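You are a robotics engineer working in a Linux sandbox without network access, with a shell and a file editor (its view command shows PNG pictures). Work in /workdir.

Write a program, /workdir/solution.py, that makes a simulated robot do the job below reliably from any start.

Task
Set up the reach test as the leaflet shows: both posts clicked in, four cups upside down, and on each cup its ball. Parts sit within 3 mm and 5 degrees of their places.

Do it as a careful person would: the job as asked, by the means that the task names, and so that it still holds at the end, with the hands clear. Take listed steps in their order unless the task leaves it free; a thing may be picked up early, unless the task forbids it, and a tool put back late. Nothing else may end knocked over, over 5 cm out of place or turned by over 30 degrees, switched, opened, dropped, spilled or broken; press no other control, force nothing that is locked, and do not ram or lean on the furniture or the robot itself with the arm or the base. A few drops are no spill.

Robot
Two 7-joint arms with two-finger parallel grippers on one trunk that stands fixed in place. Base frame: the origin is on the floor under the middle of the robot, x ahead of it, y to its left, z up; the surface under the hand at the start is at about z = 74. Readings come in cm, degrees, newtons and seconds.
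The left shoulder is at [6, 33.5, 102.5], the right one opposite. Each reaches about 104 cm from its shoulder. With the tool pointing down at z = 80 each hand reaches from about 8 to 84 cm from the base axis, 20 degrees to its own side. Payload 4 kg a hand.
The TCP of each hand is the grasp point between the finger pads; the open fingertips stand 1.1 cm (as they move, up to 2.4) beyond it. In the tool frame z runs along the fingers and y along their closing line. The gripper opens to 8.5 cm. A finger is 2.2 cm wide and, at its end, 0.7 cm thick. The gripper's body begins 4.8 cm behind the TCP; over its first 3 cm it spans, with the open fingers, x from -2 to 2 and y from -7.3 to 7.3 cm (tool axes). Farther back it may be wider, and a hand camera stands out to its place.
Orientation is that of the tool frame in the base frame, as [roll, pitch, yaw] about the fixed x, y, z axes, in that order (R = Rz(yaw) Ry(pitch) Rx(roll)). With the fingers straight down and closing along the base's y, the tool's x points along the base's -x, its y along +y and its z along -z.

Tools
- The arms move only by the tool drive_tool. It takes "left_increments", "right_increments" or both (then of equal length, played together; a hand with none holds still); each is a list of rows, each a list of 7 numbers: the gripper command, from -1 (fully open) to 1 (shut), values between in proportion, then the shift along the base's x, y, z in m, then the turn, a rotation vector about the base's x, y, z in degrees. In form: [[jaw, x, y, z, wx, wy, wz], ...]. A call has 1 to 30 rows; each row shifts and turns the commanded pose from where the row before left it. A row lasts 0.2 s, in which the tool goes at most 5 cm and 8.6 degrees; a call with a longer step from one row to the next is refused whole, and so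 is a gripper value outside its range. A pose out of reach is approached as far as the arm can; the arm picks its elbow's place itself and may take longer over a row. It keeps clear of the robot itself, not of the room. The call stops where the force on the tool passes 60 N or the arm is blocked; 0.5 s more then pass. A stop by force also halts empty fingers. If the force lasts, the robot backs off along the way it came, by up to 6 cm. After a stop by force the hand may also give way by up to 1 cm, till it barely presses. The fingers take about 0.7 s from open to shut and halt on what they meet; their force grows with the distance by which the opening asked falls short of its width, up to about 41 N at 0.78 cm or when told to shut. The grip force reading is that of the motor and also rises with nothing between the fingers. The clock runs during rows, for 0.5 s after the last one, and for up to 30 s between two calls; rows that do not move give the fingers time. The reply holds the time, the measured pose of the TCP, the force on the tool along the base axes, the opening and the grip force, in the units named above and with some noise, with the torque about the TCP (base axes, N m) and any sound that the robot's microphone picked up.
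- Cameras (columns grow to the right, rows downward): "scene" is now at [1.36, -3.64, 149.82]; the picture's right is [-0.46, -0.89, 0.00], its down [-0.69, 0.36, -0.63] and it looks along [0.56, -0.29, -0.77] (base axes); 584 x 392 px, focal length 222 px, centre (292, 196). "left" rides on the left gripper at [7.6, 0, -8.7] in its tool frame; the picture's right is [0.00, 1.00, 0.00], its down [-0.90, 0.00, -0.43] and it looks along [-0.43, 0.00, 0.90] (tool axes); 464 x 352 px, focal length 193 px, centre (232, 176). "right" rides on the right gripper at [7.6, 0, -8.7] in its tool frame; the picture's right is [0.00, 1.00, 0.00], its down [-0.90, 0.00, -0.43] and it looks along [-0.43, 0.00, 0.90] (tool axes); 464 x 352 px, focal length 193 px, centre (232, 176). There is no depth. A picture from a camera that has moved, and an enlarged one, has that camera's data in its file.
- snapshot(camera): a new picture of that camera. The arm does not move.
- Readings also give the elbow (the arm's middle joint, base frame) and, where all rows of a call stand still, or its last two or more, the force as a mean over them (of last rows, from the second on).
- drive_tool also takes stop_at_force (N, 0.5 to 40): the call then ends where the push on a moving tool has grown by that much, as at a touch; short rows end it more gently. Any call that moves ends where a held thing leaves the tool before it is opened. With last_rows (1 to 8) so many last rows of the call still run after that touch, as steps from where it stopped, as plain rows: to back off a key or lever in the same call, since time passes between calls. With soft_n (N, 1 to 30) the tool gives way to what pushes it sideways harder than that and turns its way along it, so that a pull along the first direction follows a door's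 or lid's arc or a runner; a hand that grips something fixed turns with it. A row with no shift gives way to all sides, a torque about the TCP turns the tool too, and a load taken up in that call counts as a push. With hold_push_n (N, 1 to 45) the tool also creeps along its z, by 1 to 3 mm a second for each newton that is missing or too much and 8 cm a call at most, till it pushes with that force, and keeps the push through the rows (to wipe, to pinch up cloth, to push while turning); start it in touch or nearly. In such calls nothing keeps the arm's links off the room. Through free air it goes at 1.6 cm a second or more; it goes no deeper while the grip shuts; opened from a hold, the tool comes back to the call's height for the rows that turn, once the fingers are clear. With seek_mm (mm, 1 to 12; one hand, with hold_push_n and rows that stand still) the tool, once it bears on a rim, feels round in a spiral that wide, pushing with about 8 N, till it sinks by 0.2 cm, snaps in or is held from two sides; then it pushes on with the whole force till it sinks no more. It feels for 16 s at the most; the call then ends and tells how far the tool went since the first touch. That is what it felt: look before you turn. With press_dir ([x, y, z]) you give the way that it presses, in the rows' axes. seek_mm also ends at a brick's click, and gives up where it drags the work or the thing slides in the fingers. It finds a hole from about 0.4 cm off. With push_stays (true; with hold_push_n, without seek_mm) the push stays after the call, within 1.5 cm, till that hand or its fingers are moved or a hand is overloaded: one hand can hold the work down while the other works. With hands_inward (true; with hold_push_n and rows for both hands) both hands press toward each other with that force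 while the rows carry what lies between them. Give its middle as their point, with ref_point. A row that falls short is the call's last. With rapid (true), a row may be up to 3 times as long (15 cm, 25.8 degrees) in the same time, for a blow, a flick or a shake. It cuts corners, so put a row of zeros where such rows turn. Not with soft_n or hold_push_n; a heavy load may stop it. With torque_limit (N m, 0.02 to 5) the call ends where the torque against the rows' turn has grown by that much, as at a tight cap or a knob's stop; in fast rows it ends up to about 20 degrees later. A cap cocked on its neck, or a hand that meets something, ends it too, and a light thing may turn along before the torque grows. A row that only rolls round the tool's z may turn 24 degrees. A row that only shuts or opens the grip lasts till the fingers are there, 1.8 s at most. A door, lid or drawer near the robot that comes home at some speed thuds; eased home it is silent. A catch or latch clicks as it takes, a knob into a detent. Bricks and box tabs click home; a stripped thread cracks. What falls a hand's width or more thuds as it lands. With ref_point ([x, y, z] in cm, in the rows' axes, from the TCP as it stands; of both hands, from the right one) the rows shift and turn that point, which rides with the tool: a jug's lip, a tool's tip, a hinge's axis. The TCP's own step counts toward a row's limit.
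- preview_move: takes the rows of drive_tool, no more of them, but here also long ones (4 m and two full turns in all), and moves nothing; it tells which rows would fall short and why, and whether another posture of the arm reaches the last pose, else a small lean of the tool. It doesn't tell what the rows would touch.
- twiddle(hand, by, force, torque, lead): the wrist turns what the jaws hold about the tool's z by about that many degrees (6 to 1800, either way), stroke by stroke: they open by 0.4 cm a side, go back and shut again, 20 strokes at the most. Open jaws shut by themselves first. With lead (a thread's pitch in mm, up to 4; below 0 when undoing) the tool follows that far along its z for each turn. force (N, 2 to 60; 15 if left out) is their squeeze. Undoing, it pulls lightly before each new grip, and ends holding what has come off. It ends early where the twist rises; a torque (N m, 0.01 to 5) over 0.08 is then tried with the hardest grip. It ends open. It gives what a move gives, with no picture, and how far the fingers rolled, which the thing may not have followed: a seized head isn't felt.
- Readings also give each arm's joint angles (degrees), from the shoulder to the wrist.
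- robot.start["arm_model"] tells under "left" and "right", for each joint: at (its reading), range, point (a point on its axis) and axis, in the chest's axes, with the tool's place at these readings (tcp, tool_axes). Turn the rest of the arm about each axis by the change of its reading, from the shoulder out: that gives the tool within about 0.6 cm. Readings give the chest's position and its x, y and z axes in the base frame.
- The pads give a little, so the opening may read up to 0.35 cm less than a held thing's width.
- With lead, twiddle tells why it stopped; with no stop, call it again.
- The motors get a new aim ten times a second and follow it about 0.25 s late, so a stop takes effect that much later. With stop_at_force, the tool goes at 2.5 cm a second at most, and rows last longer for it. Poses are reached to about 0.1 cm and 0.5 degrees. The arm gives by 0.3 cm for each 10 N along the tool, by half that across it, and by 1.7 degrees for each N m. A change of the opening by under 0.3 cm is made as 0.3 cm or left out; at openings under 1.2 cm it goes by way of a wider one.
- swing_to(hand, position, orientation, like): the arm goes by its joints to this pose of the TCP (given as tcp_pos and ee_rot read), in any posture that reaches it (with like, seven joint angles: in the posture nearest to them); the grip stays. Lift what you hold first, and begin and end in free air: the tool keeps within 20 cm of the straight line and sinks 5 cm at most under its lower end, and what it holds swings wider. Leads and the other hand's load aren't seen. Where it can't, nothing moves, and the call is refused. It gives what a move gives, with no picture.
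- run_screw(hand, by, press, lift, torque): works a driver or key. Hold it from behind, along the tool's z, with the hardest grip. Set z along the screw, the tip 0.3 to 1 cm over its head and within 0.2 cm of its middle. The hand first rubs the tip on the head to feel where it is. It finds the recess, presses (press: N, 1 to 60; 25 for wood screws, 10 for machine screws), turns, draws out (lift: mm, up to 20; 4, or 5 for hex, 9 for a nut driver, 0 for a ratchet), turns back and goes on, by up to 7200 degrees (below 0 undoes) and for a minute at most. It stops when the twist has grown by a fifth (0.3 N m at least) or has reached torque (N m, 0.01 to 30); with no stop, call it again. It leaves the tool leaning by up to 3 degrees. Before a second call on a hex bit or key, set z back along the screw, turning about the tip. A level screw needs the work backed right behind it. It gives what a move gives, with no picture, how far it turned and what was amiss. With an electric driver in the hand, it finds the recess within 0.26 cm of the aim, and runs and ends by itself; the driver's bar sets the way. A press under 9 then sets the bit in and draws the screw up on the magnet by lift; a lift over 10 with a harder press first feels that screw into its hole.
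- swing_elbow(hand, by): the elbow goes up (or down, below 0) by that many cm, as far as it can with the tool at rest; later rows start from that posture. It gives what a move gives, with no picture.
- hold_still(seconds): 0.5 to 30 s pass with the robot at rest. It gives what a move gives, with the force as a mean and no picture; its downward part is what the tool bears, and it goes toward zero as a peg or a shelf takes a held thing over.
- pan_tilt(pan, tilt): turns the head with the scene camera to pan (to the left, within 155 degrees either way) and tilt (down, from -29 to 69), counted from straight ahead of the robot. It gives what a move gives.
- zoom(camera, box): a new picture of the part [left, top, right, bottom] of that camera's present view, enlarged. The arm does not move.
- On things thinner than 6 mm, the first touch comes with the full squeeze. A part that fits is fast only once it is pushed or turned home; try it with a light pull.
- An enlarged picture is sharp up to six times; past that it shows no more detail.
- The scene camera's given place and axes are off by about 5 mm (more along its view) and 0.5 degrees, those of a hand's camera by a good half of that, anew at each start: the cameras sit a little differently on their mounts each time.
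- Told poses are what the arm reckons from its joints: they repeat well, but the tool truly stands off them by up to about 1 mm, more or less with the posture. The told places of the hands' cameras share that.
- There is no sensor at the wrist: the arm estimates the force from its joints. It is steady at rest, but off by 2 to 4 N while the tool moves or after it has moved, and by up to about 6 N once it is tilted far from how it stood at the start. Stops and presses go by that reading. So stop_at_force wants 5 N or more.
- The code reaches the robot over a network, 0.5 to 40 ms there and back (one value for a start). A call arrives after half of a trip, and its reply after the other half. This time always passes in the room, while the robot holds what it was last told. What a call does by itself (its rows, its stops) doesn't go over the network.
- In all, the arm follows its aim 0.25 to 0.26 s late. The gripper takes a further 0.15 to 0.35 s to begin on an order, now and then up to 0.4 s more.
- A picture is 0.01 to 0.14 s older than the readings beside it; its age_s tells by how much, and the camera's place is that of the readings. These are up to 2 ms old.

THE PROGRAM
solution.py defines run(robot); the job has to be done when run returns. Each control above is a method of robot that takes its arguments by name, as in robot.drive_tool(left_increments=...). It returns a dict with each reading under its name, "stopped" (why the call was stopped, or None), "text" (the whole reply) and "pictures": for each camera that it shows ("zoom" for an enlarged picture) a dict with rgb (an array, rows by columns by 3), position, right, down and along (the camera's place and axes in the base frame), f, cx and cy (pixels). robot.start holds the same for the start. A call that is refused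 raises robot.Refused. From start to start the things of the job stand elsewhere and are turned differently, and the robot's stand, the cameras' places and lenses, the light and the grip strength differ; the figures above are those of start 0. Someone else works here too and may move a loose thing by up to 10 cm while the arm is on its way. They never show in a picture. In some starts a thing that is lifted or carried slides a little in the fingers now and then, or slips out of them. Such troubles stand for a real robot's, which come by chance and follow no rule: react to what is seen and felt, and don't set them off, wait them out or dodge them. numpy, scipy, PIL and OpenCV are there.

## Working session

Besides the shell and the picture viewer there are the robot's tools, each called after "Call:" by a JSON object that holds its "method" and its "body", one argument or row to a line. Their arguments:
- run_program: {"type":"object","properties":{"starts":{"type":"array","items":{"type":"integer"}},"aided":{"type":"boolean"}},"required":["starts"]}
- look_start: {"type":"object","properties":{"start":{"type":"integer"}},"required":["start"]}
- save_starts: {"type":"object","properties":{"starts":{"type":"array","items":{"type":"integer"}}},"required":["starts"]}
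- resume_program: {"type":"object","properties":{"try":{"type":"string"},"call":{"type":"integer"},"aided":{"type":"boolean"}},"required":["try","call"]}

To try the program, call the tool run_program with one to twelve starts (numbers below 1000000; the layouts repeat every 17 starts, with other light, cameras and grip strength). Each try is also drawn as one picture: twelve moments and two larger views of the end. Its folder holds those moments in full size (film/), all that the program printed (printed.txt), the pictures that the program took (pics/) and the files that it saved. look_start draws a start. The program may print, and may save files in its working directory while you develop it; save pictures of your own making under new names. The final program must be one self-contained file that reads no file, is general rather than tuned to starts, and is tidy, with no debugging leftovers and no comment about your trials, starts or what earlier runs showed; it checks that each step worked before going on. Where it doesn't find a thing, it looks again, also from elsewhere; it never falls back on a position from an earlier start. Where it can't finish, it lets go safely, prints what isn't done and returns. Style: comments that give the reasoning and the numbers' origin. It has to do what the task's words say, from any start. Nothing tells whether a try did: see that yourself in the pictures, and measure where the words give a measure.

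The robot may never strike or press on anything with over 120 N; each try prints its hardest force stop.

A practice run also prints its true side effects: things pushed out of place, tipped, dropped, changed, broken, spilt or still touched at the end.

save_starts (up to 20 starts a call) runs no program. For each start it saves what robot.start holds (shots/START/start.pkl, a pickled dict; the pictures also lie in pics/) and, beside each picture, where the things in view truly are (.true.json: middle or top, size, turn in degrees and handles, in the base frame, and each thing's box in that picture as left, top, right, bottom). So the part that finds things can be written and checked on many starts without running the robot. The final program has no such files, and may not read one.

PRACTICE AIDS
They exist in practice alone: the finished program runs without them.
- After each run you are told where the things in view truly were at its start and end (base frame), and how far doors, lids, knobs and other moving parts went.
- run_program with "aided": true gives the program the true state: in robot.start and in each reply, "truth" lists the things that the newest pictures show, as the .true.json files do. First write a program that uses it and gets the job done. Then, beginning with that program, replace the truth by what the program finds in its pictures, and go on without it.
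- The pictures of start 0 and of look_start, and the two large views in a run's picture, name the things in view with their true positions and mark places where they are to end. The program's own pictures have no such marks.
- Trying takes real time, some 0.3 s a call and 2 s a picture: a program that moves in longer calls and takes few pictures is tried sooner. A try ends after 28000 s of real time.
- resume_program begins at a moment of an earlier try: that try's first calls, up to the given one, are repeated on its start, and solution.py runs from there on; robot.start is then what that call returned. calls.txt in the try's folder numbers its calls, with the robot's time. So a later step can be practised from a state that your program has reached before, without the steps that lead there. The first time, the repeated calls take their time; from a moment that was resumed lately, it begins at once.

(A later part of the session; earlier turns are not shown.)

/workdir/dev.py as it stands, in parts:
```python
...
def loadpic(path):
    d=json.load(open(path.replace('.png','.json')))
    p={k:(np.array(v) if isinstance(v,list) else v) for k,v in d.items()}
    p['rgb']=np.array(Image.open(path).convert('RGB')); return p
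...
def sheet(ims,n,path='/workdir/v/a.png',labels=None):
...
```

```bash
cd /workdir && ls && for f in src/*.py; do echo "=== $f"; cat $f; done
```

```text
base.py
body.py
dev.py
dims.py
pics
runs
shots
solution.py
src
start0
stats.py
v
=== src/00_head.py
import cv2
import numpy as np
from scipy import ndimage
from scipy.optimize import least_squares
from scipy.spatial.transform import Rotation
=== src/10_kin.py


# ---------------------------------------------------------------- small geometry

def unit(v):
    v = np.asarray(v, float)
    return v / np.maximum(np.linalg.norm(v, axis=-1, keepdims=True), 1e-12)


def turn(rotvec):
    """Rotation matrix of a rotation vector in degrees."""
    return Rotation.from_rotvec(np.asarray(rotvec, float), degrees=True).as_matrix()


def turn_between(a, b):
    """Rotation vector (degrees, base axes) that takes orientation a to b."""
    return Rotation.from_matrix(b @ np.swapaxes(a, -1, -2)).as_rotvec(degrees=True)


def about(axis, degrees):
    """Rotation matrices about x (0), y (1) or z (2) for an array of angles."""
    t = np.radians(np.asarray(degrees, float))
    m = np.zeros(t.shape + (3, 3))
    i, j = (axis + 1) % 3, (axis + 2) % 3
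    m[..., axis, axis] = 1
    m[..., i, i] = m[..., j, j] = np.cos(t)
    m[..., j, i] = np.sin(t)
    m[..., i, j] = -np.sin(t)
    return m


def pose(position, rotation=np.eye(3)):
    """4 x 4 pose, or an array of them."""
    position, rotation = np.asarray(position, float), np.asarray(rotation, float)
    m = np.zeros(np.broadcast_shapes(position.shape[:-1], rotation.shape[:-2]) + (4, 4))
    m[..., :3, :3], m[..., :3, 3], m[..., 3, 3] = rotation, position, 1
    return m


def shifted(p, by):
    p = np.array(p)
    p[..., :3, 3] += by
    return p


def apply(p, points):
    """Points (n x 3) given in the frame of pose(s) p, in the outer frame."""
    return np.asarray(points, float) @ np.swapaxes(p[..., :3, :3], -1, -2) + p[..., None, :3, 3]


def between(a, b, fractions):
    """Poses on the straight move from a to b."""
    f = np.asarray(fractions, float)[:, None]
    return pose(a[:3, 3] + f * (b[:3, 3] - a[:3, 3]),
                turn(f * turn_between(a[:3, :3], b[:3, :3])) @ a[:3, :3])


def wrap(degrees, period=360):
    return (np.asarray(degrees) + period / 2) % period - period / 2


def angle(a, b):
    return np.degrees(np.arccos(np.clip(np.sum(unit(a) * unit(b), -1), -1, 1)))


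UP = np.array([0.0, 0.0, 1.0])
POINT_DOWN = np.diag([-1.0, 1.0, -1.0])     # fingers down, camera on the robot's side


# ---------------------------------------------------------------- arm kinematics

class Arm:
    """Shoulder, elbow and wrist of one arm, from robot.start["arm_model"].

    The joints' side offsets (under 0.7 cm) are left out: this model only chooses postures and
    judges clearances; the robot itself solves for the exact pose.
    """

    def __init__(self, model, chest):
        points, axes = np.array(model["point"]), unit(model["axis"])
        tcp, tool = np.array(model["tcp"]), np.array(model["tool_axes"]).T
        for j, at in enumerate(model["at"]):    # unwind to all-zero readings: arm straight up
            back = turn(-at * axes[j])
            points[j + 1:] = (points[j + 1:] - points[j]) @ back.T + points[j]
            axes[j + 1:] = axes[j + 1:] @ back.T
            tcp, tool = back @ (tcp - points[j]) + points[j], back @ tool
        self.sign = np.sign(axes.sum(1))
        self.shoulder = points[1] + chest
        self.upper, self.fore, self.hand = np.diff([points[1, 2], points[3, 2], points[5, 2], tcp[2]])
        self.tool = np.round(tool)
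        self.low, self.high = np.array(model["range"]).T

    def forward(self, q):
        """Elbow, wrist and tool pose for joint readings q (... x 7)."""
        a = np.asarray(q, float) * self.sign
        r = about(2, a[..., 0]) @ about(1, a[..., 1])
        elbow = self.shoulder + self.upper * r[..., 2]
        r = r @ about(2, a[..., 2]) @ about(1, a[..., 3])
        wrist = elbow + self.fore * r[..., 2]
        r = r @ about(2, a[..., 4]) @ about(1, a[..., 5]) @ about(2, a[..., 6])
        return elbow, wrist, pose(wrist + self.hand * r[..., 2], r @ self.tool)

    def _circle(self, wrist):
        line = unit(wrist - self.shoulder)
        top = unit(UP - line * line[..., 2:])
        return line, top, np.cross(top, line)

    def swivel(self, q):
        """Where the elbow is on its circle: 0 at the top, positive to the left."""
        elbow, wrist, _ = self.forward(q)
        _, top, left = self._circle(wrist)
        out = elbow - self.shoulder
        return np.degrees(np.arctan2(np.sum(out * left, -1), np.sum(out * top, -1)))

    def inverse(self, tool, swivel):
        """Joint readings for tool pose(s), with joints 2, 4 and 6 bent forward; NaN out of reach."""
        wrist = tool[..., :3, 3] - self.hand * tool[..., :3, 2]
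        reach = np.linalg.norm(wrist - self.shoulder, axis=-1, keepdims=True)
        line, top, left = self._circle(wrist)
        along = (self.upper ** 2 - self.fore ** 2 + reach ** 2) / (2 * reach)
        radius = np.sqrt(np.maximum(self.upper ** 2 - along ** 2, 0))
        s = np.radians(np.asarray(swivel, float))[..., None]
        upper = along * line + radius * (np.cos(s) * top + np.sin(s) * left)
        angles, r = [], np.eye(3)
        for link in (upper, wrist - self.shoulder - upper, tool[..., :3, 2]):
            v = unit(np.einsum("...ji,...j->...i", r, link))
            angles += [np.degrees(np.arctan2(v[..., 1], v[..., 0])), angle(v, UP)]
            r = r @ about(2, angles[-2]) @ about(1, angles[-1])
        rest = np.swapaxes(r, -1, -2) @ tool[..., :3, :3] @ self.tool.T
        angles.append(np.degrees(np.arctan2(rest[..., 1, 0], rest[..., 0, 0])))
        return np.where(radius > 0, np.stack(angles, -1) * self.sign, np.nan)

    def slack(self, q):
        """Degrees left to the nearest end of a joint's range (-99 out of reach)."""
        return np.nan_to_num(np.minimum(q - self.low, self.high - q).min(-1), nan=-99)
=== src/15_shapes.py


# ---------------------------------------------------------------- the kit (cm, measured in pictures)

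def lathe(profile, at=(0, 0), sides=48):
    """Corners of a convex solid of revolution from (radius, z) pairs."""
    a = np.arange(sides) * 2 * np.pi / sides
    return np.concatenate([np.c_[at[0] + r * np.cos(a), at[1] + r * np.sin(a), np.full(sides, z)]
                           for r, z in profile])


def square(profile, at=(0, 0), bevel=0.06):
    """Corners of a square bar with bevelled edges from (half width, z) pairs."""
    return np.array([[at[0] + i * (r - bevel * k), at[1] + j * (r - bevel * (1 - k)), z]
                     for r, z in profile for i in (-1, 1) for j in (-1, 1) for k in (0, 1)])


class Shape:
    """A part as it stands when placed, z up. Its origin is the point on its axis where it is
    gripped, `foot` above its lower end; the arguments count z from that end.

    solids: convex pieces of what shows in the part's colour; bulk: (radius, from, to) cylinders
    that enclose it; rests: the tilts in which it can rest on the table; seat: where the next part
    stands on it.
    """

    def __init__(self, kind, foot, solids, bulk, rests, seat=0.0):
        self.kind, self.foot, self.rests, self.seat = kind, foot, rests, seat - foot
        self.solids = [solid - foot * UP for solid in solids]
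        self.bulk = np.array(bulk, float) - [0, foot, foot]
        self.hull = np.concatenate(self.solids)
        if kind == "cup":
            self.hull = np.r_[self.hull, lathe([(2.5, -foot)])]     # its white lip

    def resting(self, xy, level, heading=0.0, tilt=0.0, roll=0.0):
        r = about(2, heading) @ about(1, tilt) @ about(2, roll)
        return pose([xy[0], xy[1], level - (self.hull @ r[2]).min()], r)

    def distance(self, place, points):
        local = (points - place[:3, 3]) @ place[:3, :3]
        if self.kind == "ball":
            return np.linalg.norm(local, axis=-1) - self.foot
        radius, z = np.hypot(local[..., 0], local[..., 1]), local[..., 2]
        return np.min([box_distance(radius - r, np.maximum(low - z, z - high))
                       for r, low, high in self.bulk], 0)

    def spheres(self):
        """(x, y, z, radius) rows that cover the part."""
        if self.kind == "ball":
            return np.array([[0, 0, 0, self.foot]])
        rings = lathe([(r - 0.3, z) for r, low, high in self.bulk for z in (low + 0.2, high - 0.2)], sides=8)
        return np.c_[rings, np.full(len(rings), 0.5)]


def box_distance(*beyond):
    """Signed distance to a box, from how far points lie beyond its faces along each axis."""
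    beyond = np.array(beyond)
    return np.linalg.norm(np.maximum(beyond, 0), axis=0) + np.minimum(beyond.max(0), 0)


def post_shape(h):
    """A 2 cm peg, a 2.4 cm shank, a 5.4 cm disc and a cone that centres the cup. Lying, it rests on
    the disc's rim and the peg's end."""
    return Shape("post", h - 0.95,
                 [square([(0.86, 0), (1.0, 0.15), (1.0, 1.25)], bevel=0.0),
                  square([(1.13, 1.25), (1.19, 1.31), (1.19, h - 1.1)]),
                  lathe([(2.36, h - 1.31), (2.69, h - 1.1), (2.69, h - 0.8)]),
                  lathe([(2.1, h - 0.8), (1.69, h)])],
                 [(1.6, 0, h - 1.4), (2.7, h - 1.4, h - 0.8), (2.1, h - 0.8, h)],
                 (0, 90 - np.degrees(np.arctan(1.7 / (h - 1.25))), 180), seat=h - 0.8)


SHORT_POST, TALL_POST = post_shape(5.2), post_shape(8.6)
# The ball sinks about 0.1 cm into the dimple in the 4.5 cm cup's bottom.
CUP = Shape("cup", 2.3, [lathe([(2.25, 0.15), (1.63, 4.28), (1.49, 4.5)])],
            [(2.5, 0, 0.3), (2.25, 0.3, 1.5), (2.05, 1.5, 3), (1.85, 3, 4.5)], (0, 102, 180), seat=4.4)
BALL = Shape("ball", 2.0, [lathe([(2 * np.sin(a), 2 - 2 * np.cos(a))
                                  for a in np.linspace(0, np.pi, 21)], sides=40)], [(2, 0, 4)], (0,))

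# The plate's frame: origin in the middle of its top, x away from the ruler, y to the left.
PLATE_HALF, PLATE_THICK, SOCKET_DEPTH = (7.0, 11.0), 1.2, 1.22
SOCKETS, BOSSES = [(3.3, 2.6), (3.3, -7.8)], [(-3.3, 7.8), (-3.3, -2.6)]
PLATE_SLAB = np.array([[i * PLATE_HALF[0], j * PLATE_HALF[1], z]
                       for i in (-1, 1) for j in (-1, 1) for z in (0, -PLATE_THICK)])
PLATE_BLUE = ([square([(1.38, 0.0), (1.44, 0.06), (1.44, 1.17), (1.38, 1.23)], at) for at in SOCKETS]
              + [lathe([(2.05, -0.03), (1.79, 0.68)], at) for at in BOSSES])


class Part:
    def __init__(self, name, shape, colour, seat):
        self.name, self.shape, self.colour = name, shape, colour
        self.seat = seat        # a place on the plate, or the part that it stands on
        self.pose = None        # where it was last seen
        self.placed = False


def leaflet_steps():
    """The parts in the order of the leaflet's steps 2 to 6."""
    tall = Part("tall post", TALL_POST, "blue", SOCKETS[1])
    short = Part("short post", SHORT_POST, "blue", SOCKETS[0])
    cups = {colour: Part(colour + " cup", CUP, colour, seat) for colour, seat in
            (("yellow", short), ("black", tall), ("red", BOSSES[0]), ("purple", BOSSES[1]))}
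    balls = [Part(colour + " ball", BALL, colour, cups[cup]) for colour, cup in
             (("blue", "yellow"), ("pink", "black"), ("white", "red"), ("yellow", "purple"))]
    return [tall, short, *cups.values(), *balls]


# ---------------------------------------------------------------- the robot's bulk

FULL_OPEN = 8.53
CAMERA = pose([7.6, 0, -8.7], np.array([[0, 1, 0], [-0.903, 0, -0.43], [-0.43, 0, 0.903]]).T)


def fingertip(opening):
    """How far the tips stand beyond the TCP: they swing on 5.7 cm links, from 1.1 when open."""
    return np.sqrt(5.715 ** 2 - (opening / 2 - 0.5) ** 2) - 3.23


def hand_spheres(opening):
    """(x, y, z, radius) rows, tool frame, that cover the hand as the other hand's camera sees it."""
    y, tip = opening / 2, fingertip(opening)
    side = [(x, y + 0.35, tip - 0.33, 0.37) for x in (-0.8, -0.27, 0.27, 0.8)]                  # pad
    side += [(x, y + 0.6, tip - z, 0.65) for x in (-0.55, 0.55) for z in (1.1, 1.9, 2.7, 3.5)]
    for t in np.linspace(0, 1, 5):                                                              # links
        side += [(x, y + 2.4 + t * (3.5 - y), tip - 5.2 - 4.5 * t, 1.0) for x in (-0.6, 0.6)]
        side += [(x, y + 0.8 + t * (0.5 - y), tip - 4.4 - t * (3.1 + tip), 0.9) for x in (-1.1, 0, 1.1)]
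    side += [(0, 1.2, -6.8, 2.1), (0, 2.6, -8.6, 2.1),                                          # palm
             (-4.6, 0.8, -9.6, 2.0), (-4.6, 0.8, -11, 2.0), (5.9, 3, -15.2, 1.9)]               # boxes
    middle = [(8.1, 0, -9.9, 2.1), (5.2, 0, -11.4, 1.0), (5.9, 0, -15.2, 1.9)]                  # cameras
    middle += [(0, 0, z, 4.0) for z in (-12.5, -15.5, -19, -23, -27)]                           # wrist
    return np.r_[side, np.array(side) * [1, -1, 1, 1], middle]


def arm_spheres(arm, q):
    """Centres (... x n x 3) and radii of spheres that cover the links from the upper arm to the wrist."""
    elbow, wrist, _ = arm.forward(q)
    centres = ([arm.shoulder + t * (elbow - arm.shoulder) for t in (0.2, 0.4, 0.6, 0.8)]
               + [elbow + t * (wrist - elbow) for t in (0, 0.25, 0.5, 0.75, 1)])
    return np.stack(centres, -2), np.array([5.5, 5.5, 5.5, 6.5, 8.0, 6.5, 5.0, 5.0, 6.0])
=== src/20_view.py


# ---------------------------------------------------------------- pictures

# Hue (degrees), saturation and value ranges, once a camera's gains make the table top WOOD.
WOOD = np.array([180, 155, 119]) / 255
COLOURS = {
    "blue": ((190, 235), (0.27, 1), (0.08, 9)),
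    "red": ((-8, 14), (0.3, 1), (0.15, 9)),
    "pink": ((-40, -8), (0.25, 1), (0.2, 9)),
    "purple": ((250, 312), (0.25, 1), (0.1, 9)),
    "yellow": ((37, 65), (0.6, 1), (0.2, 9)),
    "white": ((36, 110), (0, 0.23), (0.45, 9)),
    "black": ((-45, 315), (0, 0.5), (0, 0.26)),
    "grey": ((-45, 315), (0, 0.13), (0.28, 0.66)),
    "pale": ((-45, 315), (0, 0.19), (0.42, 9)),
    "wood": ((22, 44), (0.21, 0.56), (0.27, 9)),
}


def sample(image, uv):
    """Bilinear samples of an image at pixel positions (... x 2); NaN outside it."""
    flat = uv.reshape(-1, 2).astype(np.float32)
    padded = np.resize(flat, (-(-len(flat) // 1024) or 1, 1024, 2))     # remap wants a small grid
    out = cv2.remap(image, padded, None, cv2.INTER_LINEAR, borderValue=(np.nan,) * 3)
    return out.reshape((-1,) + image.shape[2:])[:len(flat)].reshape(uv.shape[:-1] + image.shape[2:])


class View:
    """One picture with its camera: `told` as the robot gives it, `pose` with the mount's error."""

    def __init__(self, picture, gain=1.0, mount=np.eye(4)):
        axes = np.stack([picture["right"], picture["down"], picture["along"]], 1)
        self.told = pose(picture["position"], Rotation.from_matrix(axes).as_matrix())
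        self.pose = self.told @ mount
        self.f, self.centre = picture["f"], np.array([picture["cx"], picture["cy"]]) - 0.5
        self.rgb = cv2.GaussianBlur(np.float32(picture["rgb"] * (gain / 255)), (0, 0), 0.8)
        self.size = np.array(self.rgb.shape[1::-1])
        self.hidden = np.zeros(self.rgb.shape[:2], np.uint8)    # where something is in the way
        self._hsv = cv2.cvtColor(self.rgb, cv2.COLOR_RGB2HSV)
        self._hsv[..., 0] = wrap(self._hsv[..., 0] - 135) + 135
        self._masks = {}

    def mask(self, colour):
        if colour not in self._masks:
            low, high = np.array(COLOURS[colour], float).T
            self._masks[colour] = np.float32(cv2.inRange(self._hsv, low, high) > 0)
        return self._masks[colour]

    def pixels(self, in_camera):
        return self.centre + self.f * in_camera[..., :2] / np.maximum(in_camera[..., 2:], 0.5)

    def project(self, points):
        return self.pixels((np.asarray(points, float) - self.pose[:3, 3]) @ self.pose[:3, :3])

    def on_level(self, uv, z):
        """Where the pixels' rays meet the level z."""
        uv = np.asarray(uv, float)
        ray = np.concatenate([(uv - self.centre) / self.f, np.ones_like(uv[..., :1])], -1)
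        ray = ray @ self.pose[:3, :3].T
        return self.pose[:3, 3] + ray * (z - self.pose[2, 3]) / np.minimum(ray[..., 2:], -1e-3)

    def silhouette(self, solids, place, grow=0.0):
        """Mask of the pixels that convex solids at this place cover, grown by `grow` cm."""
        out = np.zeros(self.hidden.shape, np.uint8)
        for solid in solids:
            local = apply(np.linalg.inv(self.pose) @ place, solid)
            local = local[local[:, 2] > 0.5]
            if len(local) > 2:
                hull = cv2.convexHull(np.int32(np.round(self.pixels(local))))
                cv2.fillConvexPoly(out, hull, 1)
                if grow:
                    width = min(int(2 * grow * self.f / local[:, 2].mean()) + 1, 200)
                    cv2.polylines(out, [hull], True, 1, width)
        return out

    def outline(self, solids, in_camera, spacing=4.0):
        """Points (model frame) along the silhouette of convex solids, and their outward normals."""
        hulls = []
        for solid in solids:
            uv = np.float32(self.pixels(apply(in_camera, solid)))
            order = cv2.convexHull(uv, returnPoints=False)[:, 0]
            corners, step = uv[order], np.roll(uv[order], -1, 0) - uv[order]
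            hulls.append((solid[order], corners, step, unit(step[:, ::-1] * [1, -1])))
        points, normals = [], []
        for k, (vertices, corners, step, outward) in enumerate(hulls):
            run = np.r_[0, np.cumsum(np.linalg.norm(step, axis=1))]
            at = np.interp(np.linspace(0, run[-1], int(np.clip(run[-1] / spacing, 12, 300)), False)
                           + 1e-3, run, np.arange(len(run)))
            side = np.minimum(at.astype(int), len(corners) - 1)
            part = (at - side)[:, None]
            uv = corners[side] + part * step[side]
            keep = np.ones(len(uv), bool)
            for _, other, _, out in hulls[:k] + hulls[k + 1:]:
                keep &= (uv @ out.T - np.sum(other * out, 1)).max(1) > 0.3
            points.append((vertices[side] * (1 - part) + np.roll(vertices, -1, 0)[side] * part)[keep])
            normals.append(outward[side][keep])
        return np.concatenate(points), np.concatenate(normals)

    def edges(self, colour, uv, normals, reach):
        """How far along each normal the colour ends (pixels, NaN if not within reach), and
        whether the place can be seen at all."""
        t = np.arange(-reach - 4.0, reach + 5)
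        line = uv[:, None] + t[:, None] * normals[:, None]
        shown = np.where(self.hidden, np.float32(np.nan), self.mask(colour))
        inside = sample(shown, line)
        drop = (inside[:, :-8] + inside[:, 1:-7] + inside[:, 2:-6] + inside[:, 3:-5]
                - inside[:, 5:-3] - inside[:, 6:-2] - inside[:, 7:-1] - inside[:, 8:])
        drop = np.nan_to_num(drop) / 4
        best = np.argmax(drop - 0.3 * np.abs(t[4:-4]) / reach, 1)
        found = drop[np.arange(len(uv)), best] > 0.7
        # The mask's border depends on its thresholds; the half-way colour doesn't.
        near = t[4:-4][best][:, None] + np.arange(-3, 3.1, 0.5)
        rgb = sample(self.rgb, uv[:, None] + near[..., None] * normals[:, None])
        contrast = rgb[:, 0] - rgb[:, -1]
        share = np.einsum("ntc,nc->nt", rgb - rgb[:, -1:], contrast)
        share = np.clip(share / (np.sum(contrast ** 2, 1)[:, None] + 1e-6), 0, 1)
        offset = near[:, 0] + 0.5 * (share.sum(1) - 0.5)
        return np.where(found, offset, np.nan), np.isfinite(inside[:, reach:reach + 9]).all(1)


def fit(views, solids, colour, in_camera, spread, reach):
    """Fit a model's silhouette to the edges of its colour, in one or several views.

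    in_camera(x, view) gives the model's pose in that camera for parameters x, which start at zero
    and are expected within `spread`. Edges are first sought `reach` cm around, then ever nearer.
    Returns x, the share of the visible outline that lies on an edge, and the share that is visible.
    """
    spread = np.asarray(spread, float)
    x = np.zeros(len(spread))
    for cm in np.r_[reach, np.geomspace(reach, 0.1, 5)]:
        matches, visible, total = [], 0, 0
        for view in views:
            place = in_camera(x, view)
            points, normals = view.outline(solids, place)
            local = apply(place, points)
            uv, scale = view.pixels(local), view.f / max(np.median(local[:, 2]), 1)
            window = int(np.clip(cm * scale, 3, 90))
            offset, seen = view.edges(colour, uv, normals, window)
            visible, total = visible + seen.sum(), total + len(seen)
            ok = np.isfinite(offset)
            matches.append((view, points[ok], normals[ok], np.sum(uv * normals, 1)[ok] + offset[ok],
                            np.full(ok.sum(), window / 4), np.full(ok.sum(), max(1.2, 0.06 * scale))))

        def misses(x):
            return np.concatenate([np.sum(v.pixels(apply(in_camera(x, v), p)) * n, 1) - at
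                                   for v, p, n, at, _, _ in matches])

        noise = np.concatenate([m[4] for m in matches])
        for _ in range(3):
            miss = misses(x)
            slope = np.stack([(misses(x + d) - miss) * 1e3 for d in np.diag(spread) / 1e3], 1)
            # Cauchy weights; neighbouring points err alike, so 4 of them count as one.
            weight = 1 / (noise ** 2 + miss ** 2) / 4
            x = x - spread * np.linalg.solve(slope.T * weight @ slope + np.eye(len(x)),
                                             slope.T @ (weight * miss) + x / spread)
    on_edge = np.abs(misses(x)) < np.concatenate([m[5] for m in matches])
    return x, min(on_edge.sum() / max(visible, 1), 1.0), visible / max(total, 1)


def nudge(x):
    """Pose from three shifts (cm) and three turns (degrees)."""
    return pose(x[:3], turn(x[3:6]))


def table_gain(picture, level):
    """Gains that turn this camera's view of the table top into WOOD."""
    view = View(picture)
    ahead = [[x, y, level] for x in range(30, 76) for y in range(-40, 31)]
    rgb = sample(view.rgb, view.project(ahead))
    r, g, b = rgb.T
    return WOOD / np.median(rgb[(r > 1.15 * b) & (g > 0.7 * r) & (g > 1.08 * b) & (r > 0.15)], 0)
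```

```bash
cd /workdir && cat dev.py base.py body.py; nproc; free -g; python -c "import cv2,numpy,scipy;print(cv2.__version__,numpy.__version__,scipy.__version__)"
```

```text
import pickle,json,glob,os,numpy as np,cv2
from PIL import Image
def start(i): return pickle.load(open(f'/workdir/shots/{i}/start.pkl','rb'))
def loadpic(path):
    d=json.load(open(path.replace('.png','.json')))
    p={k:(np.array(v) if isinstance(v,list) else v) for k,v in d.items()}
    p['rgb']=np.array(Image.open(path).convert('RGB')); return p
def proj(p,X):
    d=np.asarray(X,float)-p['position']; z=d@p['along']
    return np.stack([p['cx']+p['f']*(d@p['right'])/z, p['cy']+p['f']*(d@p['down'])/z],-1)
def back(p,u,v,z):
    r=p['along']+p['right']*(u-p['cx'])/p['f']+p['down']*(v-p['cy'])/p['f']
    return p['position']+r*(z-p['position'][2])/r[2]
def ortho(p,z,x0,x1,y0,y1,s,grid=10):
    xs=np.arange(x1,x0,-1/s); ys=np.arange(y1,y0,-1/s)
    X,Y=np.meshgrid(xs,ys,indexing='ij')
    uv=(proj(p,np.stack([X,Y,np.full_like(X,z)],-1))-0.5).astype(np.float32)
    im=cv2.remap(p['rgb'],uv[...,0],uv[...,1],cv2.INTER_CUBIC)
    if grid:
        o=im.copy()
        for x in np.arange(np.ceil(x0/grid)*grid,x1,grid):
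            r=int(round((x1-x)*s)); cv2.line(o,(0,r),(im.shape[1],r),(0,255,0),1); cv2.putText(im,f'{x:g}',(2,r-2),0,.35,(255,255,0))
        for y in np.arange(np.ceil(y0/grid)*grid,y1,grid):
            c=int(round((y1-y)*s)); cv2.line(o,(c,0),(c,im.shape[0]),(0,255,0),1); cv2.putText(im,f'{y:g}',(c+2,10),0,.35,(255,255,0))
        im=cv2.addWeighted(im,.7,o,.3,0)
    return im
def sheet(ims,n,path='/workdir/v/a.png',labels=None):
    h=max(i.shape[0] for i in ims); w=max(i.shape[1] for i in ims)
    W=np.zeros((h*((len(ims)+n-1)//n),w*n,3),np.uint8)
    for j,i in enumerate(ims):
        i=i.copy()
        if labels: cv2.putText(i,str(labels[j]),(4,i.shape[0]-6),0,.5,(255,0,255),2)
        W[h*(j//n):h*(j//n)+i.shape[0],w*(j%n):w*(j%n)+i.shape[1]]=i
    Image.fromarray(W).save(path)
import numpy as np, time, pickle
from scipy.spatial.transform import Rotation as Rot
def R_of(rpy): return Rot.from_euler('xyz',rpy,degrees=True).as_matrix()
def rv(v): return Rot.from_rotvec(np.radians(v)).as_matrix()
DOWN=np.diag([-1.,1,-1])
def toolR(yaw,tilt=0,tdir=0):
    a=np.radians(tdir)
    return rv(tilt*np.array([np.sin(a),-np.cos(a),0]))@rv([0,0,yaw])@DOWN
class B:
    def __init__(s,robot):
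        s.r=robot; s.st=robot.start; s.jaw={'left':-1,'right':-1}
    def pose(s,h): return np.array(s.st[h+'_tcp_pos']),R_of(s.st[h+'_ee_rot'])
    def go(s,h,p,R=None,step=4,rs=8,**kw):
        p0,R0=s.pose(h)
        if R is None: R=R0
        d=np.array(p)-p0; w=Rot.from_matrix(R@R0.T).as_rotvec(degrees=True)
        n=max(1,int(np.ceil(max(np.linalg.norm(d)/step,np.linalg.norm(w)/rs))))
        rows=[[s.jaw[h],*(d/n/100),*(w/n)]]*n
        while rows:
            t=time.time()
            s.st=s.r.drive_tool(**{h+'_increments':[[float(x) for x in r] for r in rows[:30]]},**kw); rows=rows[30:]
            s.log(h,time.time()-t)
            if s.st['stopped']: break
        return s.st
    def grip(s,h,j):
        s.jaw[h]=j
        s.st=s.r.drive_tool(**{h+'_increments':[[j,0,0,0,0,0,0]]}); s.log(h)
    def log(s,h,t=0):
        st=s.st
        print(f"{t:.1f}",st['time_s'],h,st[h+'_tcp_pos'],st[h+'_ee_rot'],'q',st[h+'_joint angles'],'el',st[h+'_elbow'],'F',st[h+'_force'],'w',st[h+'_grip_width'],st[h+'_grip_force'],st['stopped'],list(st.get('pictures',{})))
    def zoom(s,cam,X,w):
        p=s.cam(cam); d=np.array(X)-p['position']; z=d@p['along']
        u=p['cx']+p['f']*(d@p['right'])/z; v=p['cy']+p['f']*(d@p['down'])/z
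        W,H=(584,392) if cam=='scene' else (464,352)
        a=p['f']*w/z; a=min(a,W/2); b=a*H/W
        u=np.clip(u,a,W-a); v=np.clip(v,b,H-b)
        return s.r.zoom(camera=cam,box=[float(u-a),float(v-b),float(u+a),float(v+b)])['pictures']['zoom']
    def cam(s,cam):
        if cam=='scene': return s.scene
        p,R=s.pose(cam)
        return dict(position=p+R@[7.6,0,-8.7],right=R@[0,1,0],down=R@[-.903,0,-.43],along=R@[-.43,0,.903],f=193.3,cx=232,cy=176)
def tl(yaw,lean=0,tdir=0):
    a=np.radians(tdir)
    return turn(lean*np.array([np.sin(a),-np.cos(a),0]))@turn([0,0,yaw])@POINT_DOWN
def run(robot):
    b=B(robot)
    A={h:Arm(robot.start['arm_model'][h],np.array(robot.start['chest position'])) for h in('left','right')}
    def sw(h,p,R,s):
        q=A[h].inverse(pose(p,R),s)
        assert A[h].slack(q)>3,q
        b.st=robot.swing_to(hand=h,position=list(map(float,p)),orientation=Rotation.from_matrix(R).as_euler('xyz',degrees=True).tolist(),like=q.tolist())
    sw('left',[52,35,112],tl(60),0)
    sw('right',[52,-34,112],tl(-60),0)
    robot.pan_tilt(pan=-12,tilt=52)
    b.scene=robot.snapshot(camera='scene')['pictures']['scene']
    b.zoom('scene',[52,-13,74],50)
    b.zoom('scene',[88,-16,87],30)
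    pickle.dump(b.st,open('st.pkl','wb'))
2
               total        used        free      shared  buff/cache   available
Mem:               3           0           3           0           0           3
Swap:              0           0           0
4.12.0 2.3.5 1.16.1
```

```bash
cd /workdir && ls runs runs/009_start1 runs/009_start1/pics && python -c "
from dev import *
ims=[loadpic(f'runs/009_start{i}/pics/006_zoom.png')['rgb'] for i in (1,2,8,12)]
print(ims[0].shape)
sheet(ims,2,labels=[1,2,8,12])
ims=[cv2.resize(loadpic(f'runs/009_start{i}/pics/007_zoom.png')['rgb'],None,fx=.75,fy=.75,interpolation=cv2.INTER_AREA) for i in range(1,13)]
sheet(ims,3,'v/b.png',labels=range(1,13))
"
```

```text
runs:
002_start0
003_start0
004_start0
005_start0
007_start0
008_start0
009_start1
009_start10
009_start11
009_start12
009_start2
009_start3
009_start4
009_start5
009_start6
009_start7
009_start8
009_start9

runs/009_start1:
calls.txt
film
film.png
pics
printed.txt
solution.py
st.pkl

runs/009_start1/pics:
000_left.json
000_left.png
000_right.json
000_right.png
000_scene.json
000_scene.png
005_scene.json
005_scene.png
006_zoom.json
006_zoom.png
007_zoom.json
007_zoom.png
(392, 584, 3)
```

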